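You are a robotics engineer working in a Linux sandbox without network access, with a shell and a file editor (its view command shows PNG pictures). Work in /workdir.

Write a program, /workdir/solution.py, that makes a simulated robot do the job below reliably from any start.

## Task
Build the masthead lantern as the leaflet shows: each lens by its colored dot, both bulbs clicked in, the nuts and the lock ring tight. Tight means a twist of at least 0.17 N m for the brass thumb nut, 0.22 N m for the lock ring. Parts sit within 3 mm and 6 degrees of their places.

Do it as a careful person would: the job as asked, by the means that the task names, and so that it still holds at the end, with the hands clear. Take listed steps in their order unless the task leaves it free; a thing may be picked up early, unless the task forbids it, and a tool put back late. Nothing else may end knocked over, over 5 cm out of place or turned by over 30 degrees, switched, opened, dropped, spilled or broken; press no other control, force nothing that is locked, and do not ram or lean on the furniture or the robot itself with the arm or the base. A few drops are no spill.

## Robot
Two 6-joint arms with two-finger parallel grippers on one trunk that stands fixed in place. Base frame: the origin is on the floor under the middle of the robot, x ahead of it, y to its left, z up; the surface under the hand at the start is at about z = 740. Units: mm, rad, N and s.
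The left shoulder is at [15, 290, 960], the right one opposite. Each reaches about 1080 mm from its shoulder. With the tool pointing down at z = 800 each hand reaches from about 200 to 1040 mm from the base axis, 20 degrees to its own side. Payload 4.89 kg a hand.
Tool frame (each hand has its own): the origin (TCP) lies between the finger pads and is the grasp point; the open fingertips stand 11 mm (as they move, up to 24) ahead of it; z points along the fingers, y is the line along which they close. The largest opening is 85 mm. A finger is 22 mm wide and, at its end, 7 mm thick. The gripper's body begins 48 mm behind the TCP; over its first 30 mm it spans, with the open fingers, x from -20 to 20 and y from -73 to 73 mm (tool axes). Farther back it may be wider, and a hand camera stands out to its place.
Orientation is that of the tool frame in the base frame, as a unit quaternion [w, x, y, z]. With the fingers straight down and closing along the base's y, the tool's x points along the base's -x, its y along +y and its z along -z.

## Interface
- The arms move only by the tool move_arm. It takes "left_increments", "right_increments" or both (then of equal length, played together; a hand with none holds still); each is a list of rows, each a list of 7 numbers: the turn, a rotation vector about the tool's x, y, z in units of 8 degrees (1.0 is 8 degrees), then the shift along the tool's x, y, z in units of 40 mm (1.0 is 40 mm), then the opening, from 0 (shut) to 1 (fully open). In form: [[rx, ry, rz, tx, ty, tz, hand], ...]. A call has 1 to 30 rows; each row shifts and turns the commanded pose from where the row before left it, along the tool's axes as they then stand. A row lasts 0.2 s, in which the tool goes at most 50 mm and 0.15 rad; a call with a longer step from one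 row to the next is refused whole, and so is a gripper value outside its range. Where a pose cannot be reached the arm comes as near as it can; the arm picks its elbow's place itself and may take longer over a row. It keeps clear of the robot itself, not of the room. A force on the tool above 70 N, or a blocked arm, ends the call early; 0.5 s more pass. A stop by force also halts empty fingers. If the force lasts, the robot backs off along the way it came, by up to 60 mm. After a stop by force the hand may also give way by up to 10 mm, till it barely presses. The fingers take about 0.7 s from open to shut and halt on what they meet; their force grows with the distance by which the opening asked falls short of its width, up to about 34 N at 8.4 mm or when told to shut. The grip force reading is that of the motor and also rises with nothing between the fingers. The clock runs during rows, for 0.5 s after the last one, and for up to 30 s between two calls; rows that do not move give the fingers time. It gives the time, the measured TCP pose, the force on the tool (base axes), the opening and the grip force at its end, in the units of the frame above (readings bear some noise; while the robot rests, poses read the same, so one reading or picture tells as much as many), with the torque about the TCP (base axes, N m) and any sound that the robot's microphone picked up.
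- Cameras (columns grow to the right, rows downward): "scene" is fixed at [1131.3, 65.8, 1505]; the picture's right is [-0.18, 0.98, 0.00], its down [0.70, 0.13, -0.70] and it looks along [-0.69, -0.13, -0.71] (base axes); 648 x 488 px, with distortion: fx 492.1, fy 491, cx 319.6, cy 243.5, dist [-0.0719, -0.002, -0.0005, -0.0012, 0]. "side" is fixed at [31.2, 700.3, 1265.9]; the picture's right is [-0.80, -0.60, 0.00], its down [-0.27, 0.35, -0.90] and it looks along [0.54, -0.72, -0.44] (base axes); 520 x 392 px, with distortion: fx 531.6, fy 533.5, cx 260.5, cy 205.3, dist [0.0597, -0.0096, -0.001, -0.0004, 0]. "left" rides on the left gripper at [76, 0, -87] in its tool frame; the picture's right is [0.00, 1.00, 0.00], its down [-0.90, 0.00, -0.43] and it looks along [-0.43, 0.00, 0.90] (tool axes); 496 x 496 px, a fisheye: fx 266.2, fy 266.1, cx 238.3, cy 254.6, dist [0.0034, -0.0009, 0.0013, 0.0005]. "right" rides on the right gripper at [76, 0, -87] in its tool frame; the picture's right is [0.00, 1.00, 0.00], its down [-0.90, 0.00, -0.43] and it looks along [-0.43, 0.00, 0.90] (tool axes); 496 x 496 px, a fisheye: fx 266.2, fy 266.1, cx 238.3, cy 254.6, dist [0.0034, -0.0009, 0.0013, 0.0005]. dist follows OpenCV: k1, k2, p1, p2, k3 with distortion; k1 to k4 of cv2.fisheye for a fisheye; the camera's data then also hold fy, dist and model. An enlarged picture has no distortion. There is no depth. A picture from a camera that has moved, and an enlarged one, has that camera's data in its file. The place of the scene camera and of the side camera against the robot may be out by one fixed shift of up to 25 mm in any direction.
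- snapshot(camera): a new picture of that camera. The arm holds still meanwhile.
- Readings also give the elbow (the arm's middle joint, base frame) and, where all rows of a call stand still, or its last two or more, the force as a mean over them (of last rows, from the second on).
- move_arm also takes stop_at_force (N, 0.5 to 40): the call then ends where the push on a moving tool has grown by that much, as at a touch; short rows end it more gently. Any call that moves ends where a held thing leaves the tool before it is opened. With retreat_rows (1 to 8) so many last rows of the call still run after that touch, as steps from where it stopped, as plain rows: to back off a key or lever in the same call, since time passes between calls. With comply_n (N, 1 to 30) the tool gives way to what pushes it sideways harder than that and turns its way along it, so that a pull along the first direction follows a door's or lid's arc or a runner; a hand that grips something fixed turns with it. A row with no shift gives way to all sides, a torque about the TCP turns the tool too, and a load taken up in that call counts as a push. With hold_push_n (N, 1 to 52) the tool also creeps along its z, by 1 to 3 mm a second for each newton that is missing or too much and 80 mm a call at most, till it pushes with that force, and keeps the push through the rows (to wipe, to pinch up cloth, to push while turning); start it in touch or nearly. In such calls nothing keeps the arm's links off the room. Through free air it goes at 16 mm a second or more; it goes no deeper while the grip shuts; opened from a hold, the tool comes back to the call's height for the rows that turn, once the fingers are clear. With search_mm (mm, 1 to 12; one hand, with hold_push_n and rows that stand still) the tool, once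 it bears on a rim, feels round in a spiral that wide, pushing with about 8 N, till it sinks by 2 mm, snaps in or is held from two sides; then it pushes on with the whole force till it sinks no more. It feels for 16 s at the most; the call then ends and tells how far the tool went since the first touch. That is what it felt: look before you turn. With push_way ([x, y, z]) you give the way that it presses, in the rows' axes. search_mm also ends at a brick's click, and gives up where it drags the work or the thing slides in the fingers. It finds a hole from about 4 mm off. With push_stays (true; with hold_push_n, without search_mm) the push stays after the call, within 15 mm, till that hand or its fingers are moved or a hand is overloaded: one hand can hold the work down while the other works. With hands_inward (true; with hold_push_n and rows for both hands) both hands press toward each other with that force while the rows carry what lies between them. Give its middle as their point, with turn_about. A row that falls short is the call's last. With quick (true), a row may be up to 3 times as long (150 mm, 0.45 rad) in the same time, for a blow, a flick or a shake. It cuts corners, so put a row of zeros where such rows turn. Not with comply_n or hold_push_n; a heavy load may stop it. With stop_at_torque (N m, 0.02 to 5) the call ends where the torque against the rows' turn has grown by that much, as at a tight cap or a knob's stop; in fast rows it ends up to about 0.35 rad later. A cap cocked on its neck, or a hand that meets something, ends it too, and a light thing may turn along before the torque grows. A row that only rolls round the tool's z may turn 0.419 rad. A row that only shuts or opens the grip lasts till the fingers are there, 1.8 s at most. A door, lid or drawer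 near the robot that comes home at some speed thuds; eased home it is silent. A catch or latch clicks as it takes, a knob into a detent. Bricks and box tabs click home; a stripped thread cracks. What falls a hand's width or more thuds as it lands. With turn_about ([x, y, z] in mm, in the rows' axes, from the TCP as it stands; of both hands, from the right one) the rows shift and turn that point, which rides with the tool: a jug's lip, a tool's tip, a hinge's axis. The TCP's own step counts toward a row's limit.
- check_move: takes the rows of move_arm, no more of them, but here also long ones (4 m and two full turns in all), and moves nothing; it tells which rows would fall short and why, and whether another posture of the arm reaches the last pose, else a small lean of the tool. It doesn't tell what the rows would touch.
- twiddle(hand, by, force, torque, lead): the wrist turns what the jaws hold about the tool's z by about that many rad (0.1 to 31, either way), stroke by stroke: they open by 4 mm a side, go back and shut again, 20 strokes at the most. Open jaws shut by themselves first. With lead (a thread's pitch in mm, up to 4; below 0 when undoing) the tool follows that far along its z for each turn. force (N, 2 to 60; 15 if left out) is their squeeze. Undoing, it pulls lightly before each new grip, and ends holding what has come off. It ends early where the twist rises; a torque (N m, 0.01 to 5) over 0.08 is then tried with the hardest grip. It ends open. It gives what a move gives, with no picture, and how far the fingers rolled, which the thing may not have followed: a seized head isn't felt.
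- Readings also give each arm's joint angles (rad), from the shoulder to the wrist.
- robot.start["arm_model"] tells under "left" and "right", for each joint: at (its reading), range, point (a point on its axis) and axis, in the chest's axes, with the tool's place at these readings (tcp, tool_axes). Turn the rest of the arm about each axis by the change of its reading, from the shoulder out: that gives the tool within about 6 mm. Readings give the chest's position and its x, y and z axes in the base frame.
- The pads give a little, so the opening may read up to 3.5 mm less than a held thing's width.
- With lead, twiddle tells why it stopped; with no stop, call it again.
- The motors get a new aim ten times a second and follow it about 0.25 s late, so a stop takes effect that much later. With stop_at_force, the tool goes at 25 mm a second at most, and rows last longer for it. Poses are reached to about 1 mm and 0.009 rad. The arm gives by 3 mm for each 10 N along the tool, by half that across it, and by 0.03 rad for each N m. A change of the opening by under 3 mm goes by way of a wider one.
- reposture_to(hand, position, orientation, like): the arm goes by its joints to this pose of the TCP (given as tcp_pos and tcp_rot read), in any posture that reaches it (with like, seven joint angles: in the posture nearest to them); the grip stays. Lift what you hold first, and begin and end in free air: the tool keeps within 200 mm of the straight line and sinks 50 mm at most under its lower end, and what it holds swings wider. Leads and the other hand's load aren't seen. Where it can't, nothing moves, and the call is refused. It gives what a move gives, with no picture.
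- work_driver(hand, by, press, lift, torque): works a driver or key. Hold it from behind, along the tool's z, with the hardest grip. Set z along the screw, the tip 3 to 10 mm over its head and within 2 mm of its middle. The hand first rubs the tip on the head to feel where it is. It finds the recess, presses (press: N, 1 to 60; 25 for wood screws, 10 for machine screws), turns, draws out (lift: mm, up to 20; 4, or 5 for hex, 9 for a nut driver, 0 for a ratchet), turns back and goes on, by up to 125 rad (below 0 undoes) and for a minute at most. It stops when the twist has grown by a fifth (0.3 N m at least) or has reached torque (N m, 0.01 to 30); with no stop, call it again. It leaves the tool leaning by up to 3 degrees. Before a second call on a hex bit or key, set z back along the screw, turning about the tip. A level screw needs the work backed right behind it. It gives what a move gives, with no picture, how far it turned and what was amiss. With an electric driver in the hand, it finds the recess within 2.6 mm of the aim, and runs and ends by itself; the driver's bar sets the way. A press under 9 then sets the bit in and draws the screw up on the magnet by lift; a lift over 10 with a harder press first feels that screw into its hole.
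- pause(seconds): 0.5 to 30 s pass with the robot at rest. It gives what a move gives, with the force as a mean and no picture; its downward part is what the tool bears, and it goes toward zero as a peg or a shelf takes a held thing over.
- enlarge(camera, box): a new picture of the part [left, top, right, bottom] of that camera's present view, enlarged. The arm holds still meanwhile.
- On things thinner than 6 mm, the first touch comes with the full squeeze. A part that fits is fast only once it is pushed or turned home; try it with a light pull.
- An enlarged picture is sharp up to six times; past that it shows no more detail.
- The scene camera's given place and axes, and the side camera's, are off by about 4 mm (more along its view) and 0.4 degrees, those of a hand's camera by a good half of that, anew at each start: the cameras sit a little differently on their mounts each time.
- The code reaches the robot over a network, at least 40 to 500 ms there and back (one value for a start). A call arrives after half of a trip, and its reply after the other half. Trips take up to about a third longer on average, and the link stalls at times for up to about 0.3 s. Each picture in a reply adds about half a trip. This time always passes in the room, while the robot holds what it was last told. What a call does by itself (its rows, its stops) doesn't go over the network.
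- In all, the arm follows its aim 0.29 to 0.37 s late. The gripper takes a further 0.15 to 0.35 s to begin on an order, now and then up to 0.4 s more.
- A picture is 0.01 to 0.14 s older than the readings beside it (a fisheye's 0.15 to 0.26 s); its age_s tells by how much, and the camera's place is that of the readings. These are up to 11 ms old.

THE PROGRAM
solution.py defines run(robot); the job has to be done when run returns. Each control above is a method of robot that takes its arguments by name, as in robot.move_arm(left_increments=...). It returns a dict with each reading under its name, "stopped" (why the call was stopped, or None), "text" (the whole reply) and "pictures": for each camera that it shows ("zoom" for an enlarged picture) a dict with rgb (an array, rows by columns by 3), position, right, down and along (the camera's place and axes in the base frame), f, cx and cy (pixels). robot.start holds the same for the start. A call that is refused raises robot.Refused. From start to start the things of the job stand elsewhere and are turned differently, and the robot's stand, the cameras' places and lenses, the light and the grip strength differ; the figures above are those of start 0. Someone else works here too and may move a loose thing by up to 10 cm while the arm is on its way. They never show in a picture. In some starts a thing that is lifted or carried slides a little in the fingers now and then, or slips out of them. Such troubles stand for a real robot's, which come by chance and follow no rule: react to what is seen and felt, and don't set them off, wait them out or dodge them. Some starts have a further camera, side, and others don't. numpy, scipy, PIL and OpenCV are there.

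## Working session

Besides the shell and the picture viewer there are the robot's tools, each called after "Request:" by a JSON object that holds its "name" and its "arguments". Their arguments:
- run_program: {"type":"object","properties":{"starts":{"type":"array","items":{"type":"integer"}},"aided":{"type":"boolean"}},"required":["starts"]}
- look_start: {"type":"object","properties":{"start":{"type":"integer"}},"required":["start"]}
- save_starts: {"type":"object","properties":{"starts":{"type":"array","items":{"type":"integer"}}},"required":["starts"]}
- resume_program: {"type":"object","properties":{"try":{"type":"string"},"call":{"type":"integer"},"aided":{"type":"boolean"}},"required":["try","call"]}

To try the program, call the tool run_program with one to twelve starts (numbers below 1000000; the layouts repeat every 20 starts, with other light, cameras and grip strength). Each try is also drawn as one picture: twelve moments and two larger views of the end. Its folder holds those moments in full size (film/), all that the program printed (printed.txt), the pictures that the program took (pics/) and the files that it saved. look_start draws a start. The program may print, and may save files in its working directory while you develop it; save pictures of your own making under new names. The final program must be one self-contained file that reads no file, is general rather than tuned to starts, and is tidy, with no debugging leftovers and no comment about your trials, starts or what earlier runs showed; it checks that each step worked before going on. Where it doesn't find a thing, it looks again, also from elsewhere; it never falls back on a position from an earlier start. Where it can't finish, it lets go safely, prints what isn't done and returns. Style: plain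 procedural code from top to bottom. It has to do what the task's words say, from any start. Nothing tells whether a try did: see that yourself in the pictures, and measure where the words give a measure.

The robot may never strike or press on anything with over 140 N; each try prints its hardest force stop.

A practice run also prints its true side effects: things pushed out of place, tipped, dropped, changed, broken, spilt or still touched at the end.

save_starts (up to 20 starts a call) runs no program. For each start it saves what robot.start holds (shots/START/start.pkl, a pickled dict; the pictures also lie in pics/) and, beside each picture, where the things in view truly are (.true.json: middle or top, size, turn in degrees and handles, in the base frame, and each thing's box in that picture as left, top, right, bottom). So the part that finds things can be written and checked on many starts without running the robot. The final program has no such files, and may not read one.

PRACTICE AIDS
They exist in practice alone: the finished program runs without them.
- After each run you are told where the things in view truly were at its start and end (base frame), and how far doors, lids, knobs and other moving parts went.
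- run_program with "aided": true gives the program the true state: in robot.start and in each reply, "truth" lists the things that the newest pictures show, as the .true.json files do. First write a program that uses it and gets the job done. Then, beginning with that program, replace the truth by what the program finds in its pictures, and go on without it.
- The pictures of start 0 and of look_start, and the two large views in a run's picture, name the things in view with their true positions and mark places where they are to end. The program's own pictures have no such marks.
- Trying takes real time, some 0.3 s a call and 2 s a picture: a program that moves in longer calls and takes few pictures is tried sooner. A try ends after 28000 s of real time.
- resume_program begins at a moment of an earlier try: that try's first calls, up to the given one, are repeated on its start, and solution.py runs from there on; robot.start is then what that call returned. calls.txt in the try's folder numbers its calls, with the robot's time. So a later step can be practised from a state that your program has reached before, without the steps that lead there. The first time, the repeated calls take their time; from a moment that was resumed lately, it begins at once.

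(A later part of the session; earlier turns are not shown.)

```bash
cd /workdir && cat dev/src/e_task.py
```

```text
# ---------------------------------------------------------------- the lantern and its parts

# Held from above, a part is `width` wide and has the fingertips `tip` over its foot. Its foot
# meets the lantern at the height `entry`, and `force` (N) pushes it down to `seat`.
Part = namedtuple("Part", "width tip entry seat force")
PARTS = {"wide bulb": Part(18.5, 18, 33.5, 21, 8),
         "screen": Part(2.8, 26, 77.5, 14, 5),
         **{lens: Part(6, 26, 62, 14, 5) for lens in DOT_ANGLES},
         "deck": Part(48, 9, 77.5, 62.3, 6),
         "nut": Part(23.3, 3, 77.5, 74, 4),
         "slim bulb": Part(15.8, 21, 107.3, 92.5, 12),
         "seal": Part(47.2, 1.5, 107.3, 91.7, 7),
         "dome": Part(41.2, 18, 107.3, 99.8, 6),
         "lock ring": Part(57, 5, 139, 90.8, 5)}

# A threaded part's pitch, the height of its foot when tight, and the twist (N m) needed and aimed at.
Thread = namedtuple("Thread", "pitch tight needed torque")
THREADS = {"nut": Thread(1, 67.5, 0.17, 0.25), "lock ring": Thread(2, 85.5, 0.22, 0.37)}
FREE_TWIST = 0.25  # N m: with more, the lantern turns along on the table unless it is pressed down

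# The leaflet's steps: each part and its place on the base.
AT_STUDS = [turn(z=angle) @ shift(STUD_CIRCLE) @ turn(z=pi) for angle in STUD_ANGLES]
STEPS = [("wide bulb", shift()),
         *[("screen", place) for place in AT_STUDS],
         *[(lens, turn(z=angle) @ shift(54)) for lens, angle in DOT_ANGLES.items()],
         ("deck", shift()),
         *[("nut", place) for place in AT_STUDS],
         *[(name, shift()) for name in ("slim bulb", "seal", "dome", "lock ring")]]


def is_wall(name):
    return name == "screen" or name in DOT_ANGLES


def seat_of(name, place):
    return job.lantern @ place @ shift(z=THREADS[name].tight if name in THREADS else PARTS[name].seat)


def built(newly=0):
    """The parts built in and their poses, with or without the one newly fitted."""
    return [("base", job.lantern)] + [(name, seat_of(name, place)) for name, place in STEPS[:job.done + newly]]


def lantern_height():
    return max(heights_of(name, pose)[1] for name, pose in built()) - TABLE


def in_the_way(*but, newly=0):
    """What may hide the edges of a part of the lantern: the parts built in and those held."""
    parts = built(newly) + [(hold.name, tool(hand) @ hold.pose) for hand, hold in job.holds.items()]
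    return [(SHAPES[name], pose) for name, pose in parts if name not in but]


def landmark():
    """The part by which the lantern is seen from above, and its pose."""
    return [part for part in built() if part[0] in MARKS][-1]


def track_lantern(views, guess=None, newly=0):
    """Measures the lantern's place and then its turn, by default near where it was; tells whether it was seen."""
    name, before = landmark()
    guesses, others = near(name, before if guess is None else guess), in_the_way(name, newly=newly)
    pose, shown = best_fit(("rims", name), guesses, views, [0, 0, 0, 3, 3, 0], 3, others, enough=0.65)
    if shown < 0.42:
        return False
    lantern = pose @ inv(before) @ job.lantern
    details = "details", sum(part == "nut" for part, _ in built(newly))
    guesses = [lantern @ turn(z=0.05 * step) for step in sorted(range(-16, 17), key=abs)]
    others = in_the_way("base", "nut", newly=newly)
    turned, shown = best_fit(details, guesses, views, [0, 0, 0.03, 0.1, 0.1, 0], 2, others, lantern, enough=0.5)
    job.lantern = turned if shown > 0.33 else lantern
    return True


def find_lantern(hand, spot):
    """Looks for the lantern about a spot; gives views of it and the rough pose of its landmark."""
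    name, before = landmark()
    for radius, slack in ((190, 115), (110, 20)):
        view = look_down(hand, spot, radius, CLEAR + 80)
        pose = match_outline(name, view, [shift()], spot[:2], slack, before[2, 3])[1]
        spot = pose[:2, 3]
    return [view], turned_by_marks(name, pose, view)


def calibrate(hand):
    """Measures how the camera sits on the hand, by looking at the base from several sides."""
    use(hand)
    views = []
    for yaw, lean, aside, height in ((-120, 0, 0, 220), (0, 0, -100, 230), (0, -25, 0, 230), (0, 0, 0, 310),
                                     (0, 25, 0, 280), (0, 0, 100, 230), (120, 0, 0, 220)):
        middle = apply(job.lantern, [0, 0, 25])
        pose = shift(*middle) @ turn(z=radians(yaw)) @ DOWN @ turn(y=radians(lean))
        move(hand, [lifted(hand, pose @ shift(0.27 * height - 76, aside, 87 - height))] * 2)
        views.append(look(hand, middle, 88))
    result = fit_mount(views, job.lantern)
    if result:
        job.mount[hand], job.lantern = result
    return bool(result)


def get_bearings():
    """Surveys the table, finds the base and calibrates both cameras on it."""
    job.views = survey(*SURVEYS[0])
    for _, pose in sightings("base", job.views)[:2]:
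        hand = choose_hand(pose[:2, 3])
        _, job.lantern = find_lantern(hand, pose[:2, 3])
        if calibrate(hand) and calibrate(OTHER[hand]):
            return True
    raise Setback("the base was not found")


# ---------------------------------------------------------------- finding a loose part

# Where the camera goes (ahead, aside) and the radius that it takes in: a quick and a close survey.
SURVEYS = [((390, 680), (140, 420), 210), ((320, 540, 760), (100, 310, 520), 150)]
Sighting = namedtuple("Sighting", "score pose spot")


def choose_hand(*spots):
    """The hand that best reaches all the spots; if neither does, the one that best reaches the first."""
    strains = {hand: max(strain(hand, spot) for spot in spots) for hand in SIDE}
    if min(strains.values()) > 1 and len(spots) > 1:
        return choose_hand(spots[0])
    return min(SIDE, key=lambda hand: max(strains[hand], 0.7) + 0.02 * (hand not in job.at_work)
               + 0.06 * len(job.failed_grips[hand]))


def loose_sightings(name, views, least):
    """Sightings away from the lantern, best first; a spot counts less if a close look showed nothing."""
    found = []
    for score, pose in sightings(name, views):
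        spot = middle_of(name, pose)[:2]
        score *= 0.7 ** sum(norm(spot - other) < 12 for other in job.wrong_spots)
        if score > least and norm(spot - job.lantern[:2, 3]) > 72:
            found.append(Sighting(score, pose, spot))
    return best_first(found)


def likely_spots(name):
    """Where to look for the part: where it was seen so far, then where fresh surveys show it."""
    if job.last_spot is not None:
        yield job.last_spot
    for plan in [None, *SURVEYS]:
        if plan:
            job.views, job.leads = survey(*plan), {}
        if name not in job.leads:
            job.leads[name] = [sighting.spot for sighting in loose_sightings(name, job.views, 0.12)[:5]]
        while job.leads[name]:
            yield job.leads[name].pop(0)


def find(name, target):
    """Gives the hand to fetch the part with, the part's pose and a view of it from straight above."""
    for spot in likely_spots(name):
        for _ in range(3):
            hand = choose_hand(spot, target)
            view = look_down(hand, spot, radius_of(name) + 40)
            found = loose_sightings(name, [view], 0.2)
            if not found or found[0].score < 0.45:
                around = loose_sightings(name, [look(hand, view["aim"], radius_of(name) + 110)], 0.2)
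                found = best_first(found + [sighting for sighting in around if norm(sighting.spot - spot) > 25])
            if not found:
                break
            if norm(found[0].spot - spot) <= 25:
                _, pose, job.last_spot = found[0]
                return hand, turned_by_marks(name, pose, view) if name in MARKS else pose, view
            spot = found[0].spot
    job.wrong_spots.clear()
    raise Setback(f"no {name} was found")


def measure(name, pose, above, close):
    """The part's exact pose, on the table or on another thing, from the view from above and a close one."""
    spot, guesses, lean = middle_of(name, pose), near(name, pose), 0.2 * is_lying(pose)
    pose, shown = best_fit(name, guesses, [above, close], [0, 0, 0.1, 3, 3, 0], 3)
    ray = above["eye"][:3, 3] - spot
    guesses = [shift(*ray * rise / ray[2]) @ guess for guess in guesses for rise in (6, 14)]
    raised, _ = best_fit(name, guesses, [above, close], [lean, lean, 0.1, 3, 3, 4], 4, enough=0.8)
    raised, better = fit(name, raised, [above, close], [lean, lean, 0.1, 3, 3, 4], 2)
    if better > shown + 0.07:
        pose = shift(z=max(0, TABLE - heights_of(name, raised)[0])) @ raised
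    pose, shown = fit(name, pose, [close], [0, 0, 0.03, 1, 1, 0], 1.5)
    if shown < 0.48:
        job.wrong_spots.append(spot[:2])
        raise Setback(f"the {name} is not where it was seen")
    return pose


def free_spot(hand):
    """A roomy spot of bare table that both hands reach."""
    def roomiest(view):
        half = int(view["radius"])
        bare = np.uint8(from_above(view, colours(view)["bare"], view["aim"], half) > 0.5)
        room = cv2.distanceTransform(np.pad(bare, 1), cv2.DIST_L2, 5)[1:-1, 1:-1]
        spots = np.mgrid[-half:half + 1, -half:half + 1] + view["aim"][:2, None, None]
        merit = np.minimum(room, 100) - 100 * ramp(np.maximum(strain("left", spots), strain("right", spots)), 0.7, 1.1)
        return merit.max(), *spots.reshape(2, -1)[:, merit.argmax()]

    _, *spot = max(roomiest(view) for view in job.views)
    _, *spot = roomiest(look_down(hand, spot, 200, 1050))
    return np.array(spot)


# ---------------------------------------------------------------- gripping

# A grip is the tool's pose in the part's frame and the part's width there. For a lying part,
# `taking` is the pose with which the other hand takes it over from the part's top.
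Grip = namedtuple("Grip", "pose width cost taking", defaults=(0.0, None))
Hold = namedtuple("Hold", "name pose width rest")  # pose: in the tool's frame; rest: where to put it down
PLAY = 11  # by how much the fingers open beyond a part's width


def from_top(name, place, tip, lean=0.0):
    return place @ shift(z=tip) @ DOWN @ turn(y=lean) @ shift(z=-tip_ahead(PARTS[name].width))


def standing_grips(name, leans):
    if name == "screen":
        places = [(shift(21), 0), (shift(30), 0.1), (shift(21) @ turn(z=pi), 0.15)]
    elif name in DOT_ANGLES:
        places = [(along_lens(along) @ turn(z=side), abs(along) / 4)
                  for along in (0, 0.35, -0.35) for side in (pi / 2, -pi / 2)]
    else:
        places = [(turn(z=yaw), 0) for yaw in radians(np.arange(0, 360, 15))]
    part = PARTS[name]
    return [Grip(from_top(name, place, part.tip + 11 * abs(lean), lean), part.width, cost + abs(lean))
            for place, cost in places for lean in leans]


def lying_grips(name, pose):
    """Grips from above, square to the part's axis, that leave its top free for the other hand."""
    down = -pose[2, :3] * [1, 1, 0] / norm(pose[2, :2])
    if name == "screen":
        ways = [((3, 0, 24), (-1, 0, 0), 47.5, 0, from_top(name, shift(29), 33, 0.4)),
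                ((18, 0, 16), (0, 0, -1), 48.5, 0.1, from_top(name, shift(21), 33))]
    elif name in DOT_ANGLES:
        ways = [((-4, 20 * side, 23.8), (0, side, 0), 47.5, 0,
                 from_top(name, along_lens(-0.25 * side) @ turn(z=-side * pi / 2), 32, 0.4))
                for side in (1, -1)]
    else:
        height, width, tip = {"wide bulb": (0.5, 14.5, 20), "slim bulb": (3, 10.5, 22), "nut": (-4.5, 23.3, 9.5),
                              "dome": (9, 47.5, 23), "lock ring": (-1, 57, 13)}[name]
        ways = [((0, 0, height), (0, 0, -1), width, 0, from_top(name, turn(z=np.arctan2(-down[1], -down[0])), tip))]
    grips = []
    for point, camera_side, width, cost, taking in ways:
        depth = min(8, apply(pose, point)[2] - heights_of(name, pose)[0] - 0.7)
        grip = shift(*point) @ aligning([down, camera_side], [[0, 0, 1], [1, 0, 0]])
        grips.append(Grip(grip @ shift(z=depth - tip_ahead(width)), width, cost, taking))
    return grips


def meeting_pose(giver, giving, taking):
    """The part's pose for the hand-over: beside the lantern, each hand leaning in from its own side."""
    a, b = giving[:3, 2], taking[:3, 2]
    spot = shift(480, job.lantern[1, 3] - np.copysign(200, job.lantern[1, 3]), CLEAR - 20)
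    return spot @ aligning([[0, 0, -1], [0, SIDE[giver], 0]], [a + b, b - a])


def choose_grip(hand, name, pose, view, seat, may_lean):
    """The grip with the most room for the hand and the arm at ease, and the part's pose that goes with it."""
    half, centre, ground = 100, middle_of(name, pose)[:2], heights_of(name, pose)[0]
    own = cv2.dilate(silhouette(SHAPES[name], pose, view["eye"][:3, 3], centre, half, ground), np.ones((6, 6)))
    clutter = np.float32(from_above(view, 1 - colours(view)["bare"], centre, half, ground) * (1 - own))
    lantern = np.vstack([apply(at, CORNERS[other]) - [0, 0, drop] for other, at in built() for drop in (0, 25)])

    def cluttered(at, xs, ys):
        x, y = np.meshgrid(np.linspace(*xs, 12), np.r_[np.linspace(*ys, 12), -np.linspace(*ys, 12)])
        spots = apply(at, np.stack([x, y, np.full(x.shape, 22)], -1))[..., :2] - centre + half
        return sample(clutter, spots[..., ::-1]).mean()

    def cost(option):
        grip, at = option[0], option[1] @ option[0].pose
        edge, wrists = grip.width / 2, [wrist_angle(hand, at)]
        if grip.taking is not None:
            meeting = meeting_pose(hand, grip.pose, grip.taking)
            wrists += [1.2 * yaw_of(meeting @ grip.pose), 1.2 * yaw_of(meeting @ grip.taking)]
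        elif is_wall(name) or name == "deck":
            wrists.append(wrist_angle(hand, seat @ grip.pose))
        unease = (0.01 * norm(wrists) + 5 * ramp(max(np.abs(wrists)), 2.8, 3.1)
                  + 0.015 * norm(rotvec(inv(at) @ tool(hand))) + 3 * ramp(strain(hand, apply(at, WRIST)), 1, 1.2))
        gap = outside(hand_shape(grip.width + PLAY), apply(inv(at), lantern)).min()
        crowding = (2 * cluttered(at, (-12, 12), (edge, edge + 15)) + 0.5 * cluttered(at, (-18, 18), (edge, edge + 24))
                    + 0.1 * cluttered(at, (-20, 20), (edge + 24, 75)) + 0.1 * ramp((at @ NOMINAL_MOUNT)[0, 3], 650, 850)
                    + 2 * ramp(gap, 3, -15) + 0.1 * ramp(gap, 20, 3))
        failures = sum(apart(at, old) < 6 and abs(at[:3, 1] @ old[:3, 1]) > 0.9 for old in job.failed_grips[hand])
        return grip.cost + unease + crowding + 0.3 * failures

    if is_lying(pose):
        poses = [pose, pose @ upside_down(name)] if is_wall(name) else [pose]
        return min(((grip, pose) for pose in poses for grip in lying_grips(name, pose)), key=cost)
    return min(((grip, pose) for grip in standing_grips(name, (0, 0.3, -0.3) if may_lean else (0,))), key=cost)


def poise(hand, name, pose, grip):
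    """Readies the fingers for the grip; gives the tool's pose from which to go in."""
    job.opening[hand] = grip.width + PLAY
    goal = pose @ grip.pose
    return goal @ shift(z=goal[2, 3] - max(heights_of(name, pose)[1], TABLE + 28) - 60)


def close_on(hand, name, pose, grip, rest):
    """Goes down the tool's axis to the grip and shuts the fingers."""
    try:
        approach(hand, pose @ grip.pose, (0, 0, 20), 0.6)
        set_opening(hand, 0)
        if abs(opening(hand) - grip.width) > 1.6:
            raise Setback(f"the fingers did not close on the {name}")
    except Setback:
        job.failed_grips[hand].append(pose @ grip.pose)
        set_opening(hand, grip.width + PLAY)
        move(hand, [tool(hand) @ shift(z=-40)], 8)
        raise
    in_hand = inv(tool(hand)) @ pose
    x, _, z = apply(in_hand @ grip.pose, [0, 0, 20])
    job.holds[hand] = Hold(name, shift(x, 0, z - 20) @ inv(grip.pose), grip.width, rest)


def check_hold(hand, guesses, doubt):
    """Looks at how the part sits in the fingers; the guesses are changes to what is known of that."""
    hold, at = job.holds[hand], tool(hand)
    view = look(hand, middle_of(hold.name, at @ hold.pose), radius_of(hold.name) + 12)
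    guesses = [at @ guess @ hold.pose for guess in guesses]
    pose, shown = best_fit(hold.name, guesses, [view], doubt, 2, (), at @ shift(z=12))
    if shown < (0.55 if is_wall(hold.name) else 0.4):
        raise Setback(f"the {hold.name} sits askew in the fingers")
    return inv(at) @ pose


def release(hand):
    set_opening(hand, job.holds.pop(hand).width + PLAY)
    move(hand, [tool(hand) @ shift(z=-35)], 7)


def put_down(hand):
    hold = job.holds[hand]
    goal = hold.rest @ inv(hold.pose)
    travel(hand, shift(z=50) @ goal)
    if not move(hand, [shift(z=10) @ goal], 5, stop_at_force=TOUCH):
        press(hand, 2, tool(hand)[2, 3] - goal[2, 3])
    release(hand)
    job.last_spot = middle_of(hold.name, hold.rest)[:2]


def hand_over(giver, taking, rest):
    """The other hand takes the part by its top and stands it on the table."""
    taker, hold = OTHER[giver], job.holds[giver]
    grip = Grip(taking, PARTS[hold.name].width)
    travel(giver, meeting_pose(giver, inv(hold.pose), taking) @ inv(hold.pose))
    pose = tool(giver) @ hold.pose
    job.at_work.add(taker)
    job.opening[taker] = grip.width + PLAY
    move(taker, [pose @ taking @ shift(z=-160), *[pose @ taking @ shift(z=-50)] * 2], 30)
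    views = [look(hand, middle_of(hold.name, pose), radius_of(hold.name) + 15) for hand in SIDE]
    hands = [(hand_shape(opening(hand)), tool(hand)) for hand in SIDE]
    pose, _ = fit(hold.name, pose, views, [0.01, 0.15, 0.01, 3, 0.5, 3], 5, hands, tool(giver) @ shift(z=18))
    try:
        close_on(taker, hold.name, pose, grip, rest)
        release(giver)
    finally:
        empty = giver if taker in job.holds else taker
        move(empty, [tool(empty) @ shift(z=-120)])
        park(empty)
    put_down(taker)


def pick_up(hand, name, pose, above, seat, may_lean):
    """Hovers over the part, measures it, grips it and lifts it a little; gives the grip."""
    grip, pose = choose_grip(hand, name, pose, above, seat, may_lean)
    travel(hand, poise(hand, name, pose, grip))
    pose = measure(name, pose, above, look(hand, middle_of(name, pose), radius_of(name) + 20))
    grip, pose = choose_grip(hand, name, pose, above, seat, may_lean)
    move(hand, [poise(hand, name, pose, grip)] * 3, 10)
    close_on(hand, name, pose, grip, pose)
    if not is_lying(pose):
        in_hand = check_hold(hand, [shift(x) for x in (0, -4, 4)], [0, 0, 0, 2, 0.2, 0])
        if apart(in_hand, job.holds[hand].pose) > 1.5:
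            release(hand)
            raise Setback(f"the {name} moved as the fingers closed")
    move(hand, [shift(z=15) @ tool(hand)], 5)
    return grip


def fetch(name, seat):
    """Gets the part, upright, into a hand that reaches its seat; gives that hand.

    A part that lies, or that stands at the edge of the reach, is first stood on a free spot.
    """
    for _ in range(4):
        hand, pose, above = find(name, seat[:2, 3])
        is_handy = not is_lying(pose) and max(strain(hand, at[:2, 3]) for at in (pose, seat)) <= 1
        spot = None if is_handy else shift(*free_spot(hand), TABLE)
        grip = pick_up(hand, name, pose, above, seat, not is_handy)
        if is_handy:
            return hand
        if grip.taking is None:
            job.holds[hand] = job.holds[hand]._replace(rest=spot @ turn(z=-yaw_of(grip.pose)))
            put_down(hand)
        else:
            hand_over(hand, grip.taking, spot @ turn(z=-yaw_of(grip.taking)))
    raise Setback(f"the {name} does not stay upright")


# ---------------------------------------------------------------- building


def aim_at_seat(hand, name, place):
    """The part's pose on its seat, a round one turned so that the wrist is at ease."""
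    seat = job.lantern @ place @ shift(z=PARTS[name].seat)
    if is_wall(name) or name == "deck":
        return seat
    return seat @ turn(z=-yaw_of(seat @ inv(job.holds[hand].pose)))


def line_up(hand, name, place):
    """Carries the part over its seat and looks at both; gives the tool's pose with the part seated."""
    over = lifted(hand, aim_at_seat(hand, name, place) @ inv(job.holds[hand].pose))
    travel(hand, over @ shift(-90, 0, -40) if name == "deck" else over)
    view = look(hand, apply(landmark()[1], [0, 0, 20]), 90)
    if not track_lantern([view]):
        put_down(hand)
        track_lantern(*find_lantern(hand, job.lantern[:2, 3]))
        raise Setback("the lantern is not where it was")
    seat = aim_at_seat(hand, name, place)
    if name == "nut":
        stud, shown = fit("stud", job.lantern @ place, [view], [0, 0, 0, 0.7, 0.7, 0], 1.6, in_the_way("base"))
        if shown > 0.4:
            seat[:2, 3] = stud[:2, 3]
    doubt = [0.005, 0.03, 0.01, 0.2, 0.3, 2] if is_wall(name) else [0, 0, 0, 0.2, 0.05, 2]
    hold, in_hand = job.holds[hand], check_hold(hand, [shift(z=z) for z in (0, 3, 6, -3, -6, 9, 12, 15, 18)], doubt)
    job.holds[hand] = hold._replace(pose=in_hand)
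    if apart(in_hand, hold.pose) > 10:
        raise Setback(f"the {name} has slid in the fingers")
    return seat @ inv(in_hand)


def insert(hand, name, place):
    """Pushes the held part down on its seat; if it stops short, draws it out and lines it up anew."""
    part = PARTS[name]
    depth = part.entry + 5 - part.seat
    for attempt in range(3):
        goal = line_up(hand, name, place)
        move(hand, [lifted(hand, goal)], 15)
        job.clicked, job.was_inserted = False, True
        try:
            approach(hand, shift(z=depth) @ goal, job.holds[hand].pose[:3, 3])
        except Setback:
            pass
        else:
            for options in [{}] + [{"search_mm": 3}] * (attempt > 0):
                press(hand, part.force, tool(hand)[2, 3] - goal[2, 3], **options)
                if job.clicked if name.endswith("bulb") else -4 < tool(hand)[2, 3] - goal[2, 3] < 2.3:
                    return
        move(hand, [lifted(hand, tool(hand))], 5)
    raise Setback(f"the {name} does not go down on its seat")


def tighten(hand, name):
    """Spins the part down its thread; tells whether it took more than the twist that is needed."""
    pitch, tight, needed, torque = THREADS[name]
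    first_twist = torque if torque <= FREE_TWIST else 0.15
    for _ in range(9):
        has_way_to_go = (tool(hand) @ job.holds[hand].pose)[2, 3] > TABLE + tight + 1
        lead = pitch if has_way_to_go else 0.1
        stopped = ask("twiddle", hand=hand, by=31, lead=lead, force=15, torque=first_twist)["stopped"] or ""
        if stopped and first_twist < torque:
            set_opening(hand, 0)
            stopped = play(hand, [shift()] * 4 + [turn(z=0.02)] * 26, hold_push_n=10, stop_at_torque=torque) or ""
        slipped_at = re.search(r"([\d.]+) N m", stopped)
        if "torque" in stopped or (slipped_at and float(slipped_at[1]) > needed + 0.025):
            return True
    return False


def look_at_seat(hand, name, place):
    """Looks at the lantern from two sides; gives the part's pose on or over its seat, or None."""
    use(hand)
    for height in (CLEAR + 20, CLEAR + 60):
        middle, views = apply(landmark()[1], [0, 0, 30]), []
        yaw = wrap(2 * yaw_of(job.lantern @ place)) / 2 if name == "screen" else 0
        for aside in (-70, 70):
            travel(hand, shift(*middle[:2], height) @ turn(z=yaw) @ shift(20, aside) @ DOWN)
            views.append(look(hand, middle, 90))
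        if not track_lantern(views, newly=1):
            track_lantern(*find_lantern(hand, job.lantern[:2, 3]), newly=1)
            continue
        guesses = [shift(z=rise) @ seat_of(name, place) for rise in (0, 4, 8)]
        pose, shown = best_fit(name, guesses, views, [0, 0, 0.01, 1, 1, 3], 2, in_the_way(name), enough=0.75)
        if shown > 0.45 and pose[2, 3] > guesses[0][2, 3] - 3:
            return pose
    return None


def push_home(hand, name, pose):
    """Grips a part that sits on the lantern and pushes it down."""
    grip = min(standing_grips(name, [0]), key=lambda grip: grip.cost + 0.1 * abs(wrist_angle(hand, pose @ grip.pose)))
    travel(hand, poise(hand, name, pose, grip))
    close_on(hand, name, pose, grip, pose)
    press(hand, PARTS[name].force, 8, search_mm=2)


def build_in(name, place):
    """Fetches and fits a part, and pushes it again while it sits high; tells whether it is home."""
    hand = choose_hand(seat_of(name, place)[:2, 3])
    pose = look_at_seat(hand, name, place) if job.was_inserted else None
    for _ in range(5):
        if pose is None:
            hand = fetch(name, seat_of(name, place))
            insert(hand, name, place)
        else:
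            push_home(hand, name, pose)
        is_fast = tighten(hand, name) if name in THREADS else job.clicked or not name.endswith("bulb")
        release(hand)
        pose = look_at_seat(hand, name, place)
        if pose is not None and apart(pose, seat_of(name, place)) < 3:
            if not is_fast:
                job.not_done.append(f"making the {name} fast")
            return True
    return False


def withdraw():
    for hand in SIDE:
        park(hand)


def persist(step, *arguments):
    """Does a step, and after a setback frees the hands and begins it again; tells whether it worked."""
    vars(job).update(last_spot=None, wrong_spots=[], failed_grips={hand: [] for hand in SIDE},
                     clicked=False, was_inserted=False)
    for _ in range(12):
        try:
            for hand in list(job.holds):
                put_down(hand)
            return step(*arguments)
        except (Setback, job.robot.Refused) as setback:
            print(f"Setback: {setback}.")
    return False


def run(robot):
    vars(job).update(robot=robot, reply=robot.start, opening=dict.fromkeys(SIDE, 85), at_work=set(SIDE), holds={},
                     mount=dict.fromkeys(SIDE, NOMINAL_MOUNT), lantern=shift(z=TABLE), leads={}, done=0, not_done=[])
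    if persist(get_bearings):
        while job.done < len(STEPS) and persist(build_in, *STEPS[job.done]):
            job.done += 1
    persist(withdraw)
    job.not_done += [f"fitting the {name}" for name, _ in STEPS[job.done:]]
    print(f"Not done: {', '.join(job.not_done)}." if job.not_done else "The lantern is built.")
```

```bash
cd /workdir && cat dev/src/a_shapes.py dev/src/b_fit.py
```

```text
"""Builds the masthead lantern with two arms and their hand cameras.

Lengths are in mm and angles in rad. A pose is a 4 x 4 matrix. A part's own frame has its
origin in its foot and its z pointing to its top.
"""
import re
from collections import namedtuple
from functools import cache
from types import SimpleNamespace

import cv2
import numpy as np
from numpy import pi, radians
from numpy.linalg import inv, norm
from scipy.fft import fft2, ifft2, next_fast_len
from scipy.ndimage import gaussian_filter1d, white_tophat
from scipy.optimize import least_squares
from scipy.spatial.transform import Rotation

# ---------------------------------------------------------------- poses


def shift(x=0.0, y=0.0, z=0.0):
    pose = np.eye(4)
    pose[:3, 3] = x, y, z
    return pose


def turn(x=0.0, y=0.0, z=0.0):
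    pose = np.eye(4)
    pose[:3, :3] = cv2.Rodrigues(np.array([x, y, z], float))[0]
    return pose


def twist(six):
    return shift(*six[3:]) @ turn(*six[:3])


def aligning(goals, directions):
    """The turn that lays the first direction on its goal and the second as near as it can."""
    frames = []
    for first, second in (goals, directions):
        axes = np.array([first, np.cross(first, second), np.cross(first, np.cross(first, second))], float)
        frames.append(axes / norm(axes, axis=1, keepdims=True))
    pose = np.eye(4)
    pose[:3, :3] = frames[0].T @ frames[1]
    return pose


def rotvec(pose):
    return Rotation.from_matrix(pose[:3, :3]).as_rotvec()


def apply(pose, points):
    return np.asarray(points) @ pose[:3, :3].T + pose[:3, 3]


def wrap(angle):
    return (angle + pi) % (2 * pi) - pi


def yaw_of(pose):
    return np.arctan2(-pose[0, 1], pose[1, 1])


def tilt_of(pose):
    return np.arccos(np.clip(pose[2, 2], -1, 1))


def is_lying(pose):
    return tilt_of(pose) > 0.5


def apart(a, b):
    return norm(a[:3, 3] - b[:3, 3])


# ---------------------------------------------------------------- shapes

# A solid is a piece of a tube about z. Its axis lies `out` from the origin in the direction
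# `angle`, and it spans `span` to either side of that direction. With no height it is a marking.
Solid = namedtuple("Solid", "inner outer low high out angle span", defaults=(0.0, 0.0, pi))


def slab(near, far, half, low, high, angle=0.0):
    """A box, made as a narrow piece of a very wide tube."""
    wide = 1e4
    return Solid(wide + near, wide + far, low, high, -wide, angle, half / wide)


TABLE = 740.0
STUD_CIRCLE = 60.4
STUD_ANGLES = radians([0, 112.5, -112.5])
DOT_ANGLES = {"red lens": radians(56.25), "green lens": radians(-56.25), "white lens": pi}
SHAPES = {
    "base": [Solid(0, 71.2, 0, 20.8), Solid(49.7, 58.3, 20.8, 20.8), Solid(9, 12, 20.8, 33.5),
             *[Solid(0, 2.3, 62, 77.5, STUD_CIRCLE, angle) for angle in STUD_ANGLES],
             *[Solid(0, 4, 21, 21, 64.5, angle) for angle in DOT_ANGLES.values()],
             *[Solid(0, 3, 14, 62, STUD_CIRCLE, angle) for angle in STUD_ANGLES],
             *[slab(58, 68.2, 8.2, 20.8, 20.8, angle) for angle in STUD_ANGLES]],
    "stud": [Solid(0, 2.3, 62, 77.5)],
    "wide bulb": [Solid(0, 9.5, 15.5, 34.3), Solid(0, 7.2, 0.5, 15.5)],
    "screen": [Solid(3.7, 6.5, 0, 48), slab(6, 42.5, 1.5, 0, 48)],
    "red lens": [Solid(51.6, 56.5, 0, 47.6, -54, 0, radians(49))],
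    "green lens": [Solid(51.6, 56.5, 0, 47.6, -54, 0, radians(49))],
    "white lens": [Solid(51.6, 56.5, 0, 47.6, -54, 0, radians(60.3))],
    "deck": [Solid(0, 70, 0, 5), Solid(0, 24.2, 5, 29.5), Solid(5.8, 15.2, 29.5, 44.2),
             *[Solid(0, 4, 5, 5, STUD_CIRCLE, angle) for angle in STUD_ANGLES]],
    "nut": [Solid(3.85, 11.2, 0, 16)],
    "slim bulb": [Solid(0, 8, 18.5, 36.5), Solid(0, 5.1, 1, 18.5)],
    "seal": [Solid(16.2, 23.7, 0, 8)],
    "dome": [Solid(0, 19.5, 33, 38.3), Solid(0, 21.1, 4.2, 33), Solid(0, 24, 0, 4.2)],
    "lock ring": [Solid(21.8, 28.9, 20, 22.6), Solid(25.5, 28.9, 0, 20)],
}

# The lantern's rims show where it stands; its studs, dots, pockets and nuts show how it is turned.
NUTS = [Solid(3.85, 11.2, 67.5, 83.5, STUD_CIRCLE, angle) for angle in STUD_ANGLES]
SHAPES |= {("rims", name): SHAPES[name][:3] for name in ("base", "deck")}
SHAPES |= {("details", nuts): SHAPES["base"][3:] + NUTS[:nuts] for nuts in range(4)}


def along_lens(angle):
    """A step along a lens's arc."""
    return shift(-54) @ turn(z=angle) @ shift(54)


def tip_ahead(opening):
    """How far the fingertips stand ahead of the TCP."""
    return 24 - 0.924 * (57 - np.sqrt(57 ** 2 - (opening / 2 - 5) ** 2))


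def fingers(opening):
    half, tip, solids = opening / 2, tip_ahead(opening), []
    for side in (pi / 2, -pi / 2):
        solids += [slab(half, half + 8, 11.5, tip - 38, tip + 0.5, side),
                   slab(half + 3, half + 16, 14, tip - 50, tip - 18, side),
                   slab(half / 2 + 2, half / 2 + 52, 20, -80, tip - 44, side)]
    return solids


def hand_shape(opening):
    return [*fingers(opening), slab(-60, 100, 38, -150, -62)]


def solid_points(solid, radius, angle, z):
    radius, angle, z = np.broadcast_arrays(radius, angle + solid.angle, z)
    return np.stack([solid.out * np.cos(solid.angle) + radius * np.cos(angle),
                     solid.out * np.sin(solid.angle) + radius * np.sin(angle), z], -1)


@cache
def cross_sections(solid):
    """The four corners of the solid's cross-section at steps along its span."""
    angles = np.linspace(-solid.span, solid.span, int(solid.span / 0.15) + 2)
    radii, heights = np.array([solid.inner, solid.outer] * 2), np.repeat([solid.low, solid.high], 2)
    return solid_points(solid, radii, angles[:, None], heights)


CORNERS = {name: np.vstack([cross_sections(solid).reshape(-1, 3) for solid in shape])
           for name, shape in SHAPES.items()}


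def middle_of(name, pose):
    return apply(pose, (CORNERS[name].min(0) + CORNERS[name].max(0)) / 2)


@cache
def radius_of(name):
    return norm(CORNERS[name] - middle_of(name, shift()), axis=1).max()


def upside_down(name):
    return shift(z=2 * middle_of(name, shift())[2]) @ turn(x=pi)


def heights_of(name, pose):
    """The heights of the part's lowest and highest point."""
    heights = apply(pose, CORNERS[name])[:, 2]
    return heights.min(), heights.max()


def outside(shape, points):
    """About how far each point lies outside the shape; below zero inside it."""
    x, y, z = np.moveaxis(points, -1, 0)
    least = np.full(z.shape, np.inf)
    for solid in shape:
        if solid.high > solid.low:
            cos, sin = np.cos(solid.angle), np.sin(solid.angle)
            ahead, aside = x * cos + y * sin - solid.out, y * cos - x * sin
            radius = np.sqrt(ahead ** 2 + aside ** 2)
            gap = np.maximum(radius - solid.outer, np.maximum(solid.low - z, z - solid.high))
            if solid.inner:
                gap = np.maximum(gap, solid.inner - radius)
            if solid.span < pi:
                gap = np.maximum(gap, abs(aside) * np.cos(solid.span) - ahead * np.sin(solid.span))
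            least = np.minimum(least, gap)
    return least


def edge_points(shape, eye, spacing=1.5):
    """Points along the edges and the outline that a shape shows to an eye, and their directions."""
    lines = []
    for solid in shape:
        radii = {solid.inner, solid.outer} - {0}
        heights = {solid.low, solid.high}
        upward = np.linspace(solid.low, solid.high, int((solid.high - solid.low) / spacing) + 1)
        for radius in radii:
            count = max(int(2 * solid.span * radius / spacing), int(8 * solid.span)) + 2
            lines += [solid_points(solid, radius, np.linspace(-solid.span, solid.span, count), z) for z in heights]
        if solid.span < pi:
            across = np.linspace(solid.inner, solid.outer, int((solid.outer - solid.inner) / spacing) + 1)
            for end in (-solid.span, solid.span):
                lines += [solid_points(solid, across, end, z) for z in heights]
                lines += [solid_points(solid, radius, end, upward) for radius in radii]
        x, y, _ = eye - solid_points(solid, 0, 0, 0)
        graze = np.arccos(min(1, solid.outer / max(np.hypot(x, y), 1e-6)))
        for angle in wrap(np.arctan2(y, x) - solid.angle + np.array([graze, -graze])):
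            if graze and abs(angle) < solid.span:
                lines.append(solid_points(solid, solid.outer, angle, upward))
    return (np.vstack([(line[1:] + line[:-1]) / 2 for line in lines]),
            np.vstack([line[1:] - line[:-1] for line in lines]))


# ---------------------------------------------------------------- fitting shapes to pictures

# A view is a dict: the picture (rgb), the camera's pose (eye) and lens (f, centre), the hand
# that took it and that hand's pose (tool) and opening.


def project(view, points):
    seen = apply(inv(view["eye"]), points)
    return seen[..., :2] / np.maximum(seen[..., 2:], 1) * view["f"] + view["centre"]


def sample(image, pixels):
    pixels = pixels.astype(np.float32)
    return cv2.remap(image, pixels[..., 0], pixels[..., 1], cv2.INTER_LINEAR, borderMode=cv2.BORDER_REPLICATE)


def in_picture(view, pixels):
    return ((pixels > 2) & (pixels < np.array(view["rgb"].shape[1::-1]) - 3)).all(-1)


def visible_edges(name, pose, view, others):
    """The part's edge points that neither it, the hand nor the others (shape, pose) hide."""
    eye = apply(inv(pose), view["eye"][:3, 3])
    points, directions = edge_points(SHAPES[name], eye)
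    keep = np.flatnonzero(in_picture(view, project(view, apply(pose, points))))
    screens = [(SHAPES[name], pose, -0.15), *[(shape, at, 0.5) for shape, at in others],
               (fingers(view["opening"]), view["tool"], 0.7)]
    steps = np.r_[0.6, 1.3, np.arange(2, 20, 1.5), np.arange(20, 80, 3)]
    for shape, at, margin in screens:
        rays = eye - points[keep]
        lengths = norm(rays, axis=1, keepdims=True)
        start = np.maximum(lengths - 140, 0) if at is view["tool"] else 0
        along = points[keep, None] + rays[:, None] * ((start + steps) / lengths)[..., None]
        keep = keep[(outside(shape, apply(inv(at) @ pose, along)) > margin).all(1)]
    return points[keep], directions[keep]


def match_edges(view, pose, points, directions, reach):
    """For each edge point: the likeliest edge pixel within reach, the normal (mm per pixel), a weight."""
    if not len(points):
        return np.zeros((0, 2)), np.zeros((0, 2)), np.zeros(0)
    world = apply(pose, points)
    pixels = project(view, world)
    along = project(view, apply(pose, points + 0.1 * directions)) - pixels
    stretch = norm(along, axis=1) + 1e-9
    along /= stretch[:, None]
    normal = along[:, ::-1] * [1, -1]
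    scale = view["f"] / apply(inv(view["eye"]), world)[:, 2]
    window = np.maximum(reach * scale, 2.0)[:, None]
    offsets = np.arange(-np.ceil(window.max()) - 2, np.ceil(window.max()) + 3)
    across = pixels[:, None] + normal[:, None] * offsets[:, None]
    profile = sum(sample(view["smooth"], across + side * along[:, None]) for side in (-1.5, 0, 1.5)) / 3
    slope = norm(np.gradient(profile, axis=1), axis=2)
    sideways = norm(sample(view["smooth"], across + along[:, None])
                    - sample(view["smooth"], across - along[:, None]), axis=2) / 2
    contrast = np.maximum(slope - sideways, 0) / (profile.mean(2) + 25)
    before, here, after = slope[:, :-2], slope[:, 1:-1], slope[:, 2:]
    peaks = contrast[:, 1:-1] * ((here > before) & (here >= after) & (abs(offsets[1:-1]) <= window))
    best = np.arange(len(points)), (np.sqrt(peaks) * np.exp(-(offsets[1:-1] / window) ** 2)).argmax(1)
    bend = np.minimum(before[best] - 2 * here[best] + after[best], -1e-6)
    found = offsets[1:-1][best[1]] + np.clip((before[best] - after[best]) / (2 * bend), -0.5, 0.5)
    weight = np.clip((peaks[best] - 0.015) / 0.04, 0, 1)
    return pixels + normal * found[:, None], normal / scale[:, None], weight


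def misfit(view, pose, points, match):
    pixels, normal, _ = match
    return ((project(view, apply(pose, points)) - pixels) * normal).sum(1)


def fit(name, guess, views, doubt, reach=3.0, others=(), about=None):
    """Refines a pose on the edges in the views; gives it and the share of its edges that show.

    `doubt` is how far the guess may be off, about and along the axes of `about` (if left out,
    the room's axes at the part's middle).
    """
    about = shift(*middle_of(name, guess)) if about is None else about
    within = inv(about) @ guess
    six, doubt = np.zeros(6), np.maximum(doubt, 1e-5)
    nudges = np.diag([1e-4] * 3 + [1e-2] * 3)
    for step, window in enumerate(np.r_[np.geomspace(reach, 0.8, 6), 0.8]):
        poses = [about @ twist(six + nudge) @ within for nudge in [0, *nudges]]
        if step % 4 == 0:
            edges = [visible_edges(name, poses[0], view, others) for view in views]
        matches = [match_edges(view, poses[0], *edge, window) for view, edge in zip(views, edges)]
        strength = np.concatenate([match[2] for match in matches])
        if len(strength) < 12:
            return guess, 0.0
        error, *nudged = [np.concatenate([misfit(view, pose, edge[0], match)
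                                          for view, edge, match in zip(views, edges, matches)]) for pose in poses]
        slopes = (nudged - error).T / nudges.diagonal()
        for _ in range(4):
            weight = 5 * strength / (1 + (error / (0.35 * window)) ** 2)
            change = np.linalg.solve(slopes.T * weight @ slopes + np.diag(doubt ** -2),
                                     -slopes.T @ (weight * error) - six / doubt ** 2)
            six, error = six + change, error + slopes @ change
    return about @ twist(six) @ within, float(np.mean(strength * np.exp(-(error / 0.7) ** 2)))


def best_fit(name, guesses, *arguments, enough=0.85):
    """The best of the fits from several guesses; an earlier guess wins a near tie."""
    best = fit(name, guesses[0], *arguments)
    for guess in guesses[1:]:
        if best[1] < enough:
            best = max(best, fit(name, guess, *arguments), key=lambda result: result[1] + 0.03 * (result is best))
    return best


def near(name, pose):
    """The pose and those for which it is easily mistaken."""
    if is_lying(pose):
        middle = shift(*middle_of(name, pose))
        turns = [turn(z=quarter * pi / 2) for quarter in range(4)] + [turn(*pi * pose[:3, 2])]
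        return [middle @ change @ inv(middle) @ pose for change in turns]
    if name in DOT_ANGLES:
        return [pose @ along_lens(angle) for angle in (0, 0.1, -0.1, 0.2, -0.2)]
    return [pose] + [shift(3 * np.cos(angle), 3 * np.sin(angle)) @ pose for angle in np.arange(6) * pi / 3]


NOMINAL_MOUNT = shift(76, 0, -87) @ turn(y=radians(-25.5)) @ turn(z=pi / 2)


def fit_mount(views, base):
    """The camera's true pose on its hand, and the base's pose, from views of the base."""
    sightings = []
    for view in views:
        pose, found = fit("base", base, [view], [0, 0, 0.1, 5, 5, 5], 9)
        points, directions = visible_edges("base", pose, view, ())
        pixels, normal, weight = match_edges(view, pose, points, directions, 0.8)
        on_dot = points[:, 2] == 21
        if found > 0.4:
            sightings.append((view, points, (pixels, normal, weight * np.where(on_dot, 3, 0.3))))
    if len(sightings) < len(views) - 1:
        return None

    def errors(x):
        mount, pose = NOMINAL_MOUNT @ twist(x[:6]), base @ twist([0, 0, *x[6:], 0])
        return np.concatenate([x[:6] / [0.003, 0.003, 0.003, 2, 2, 3]] + [
            misfit({**view, "eye": view["tool"] @ mount}, pose, points, match) * np.sqrt(match[2])
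            for view, points, match in sightings])

    x = least_squares(errors, np.zeros(9), loss="soft_l1", f_scale=0.3, x_scale="jac").x
    return NOMINAL_MOUNT @ twist(x[:6]), base @ twist([0, 0, *x[6:], 0])
```

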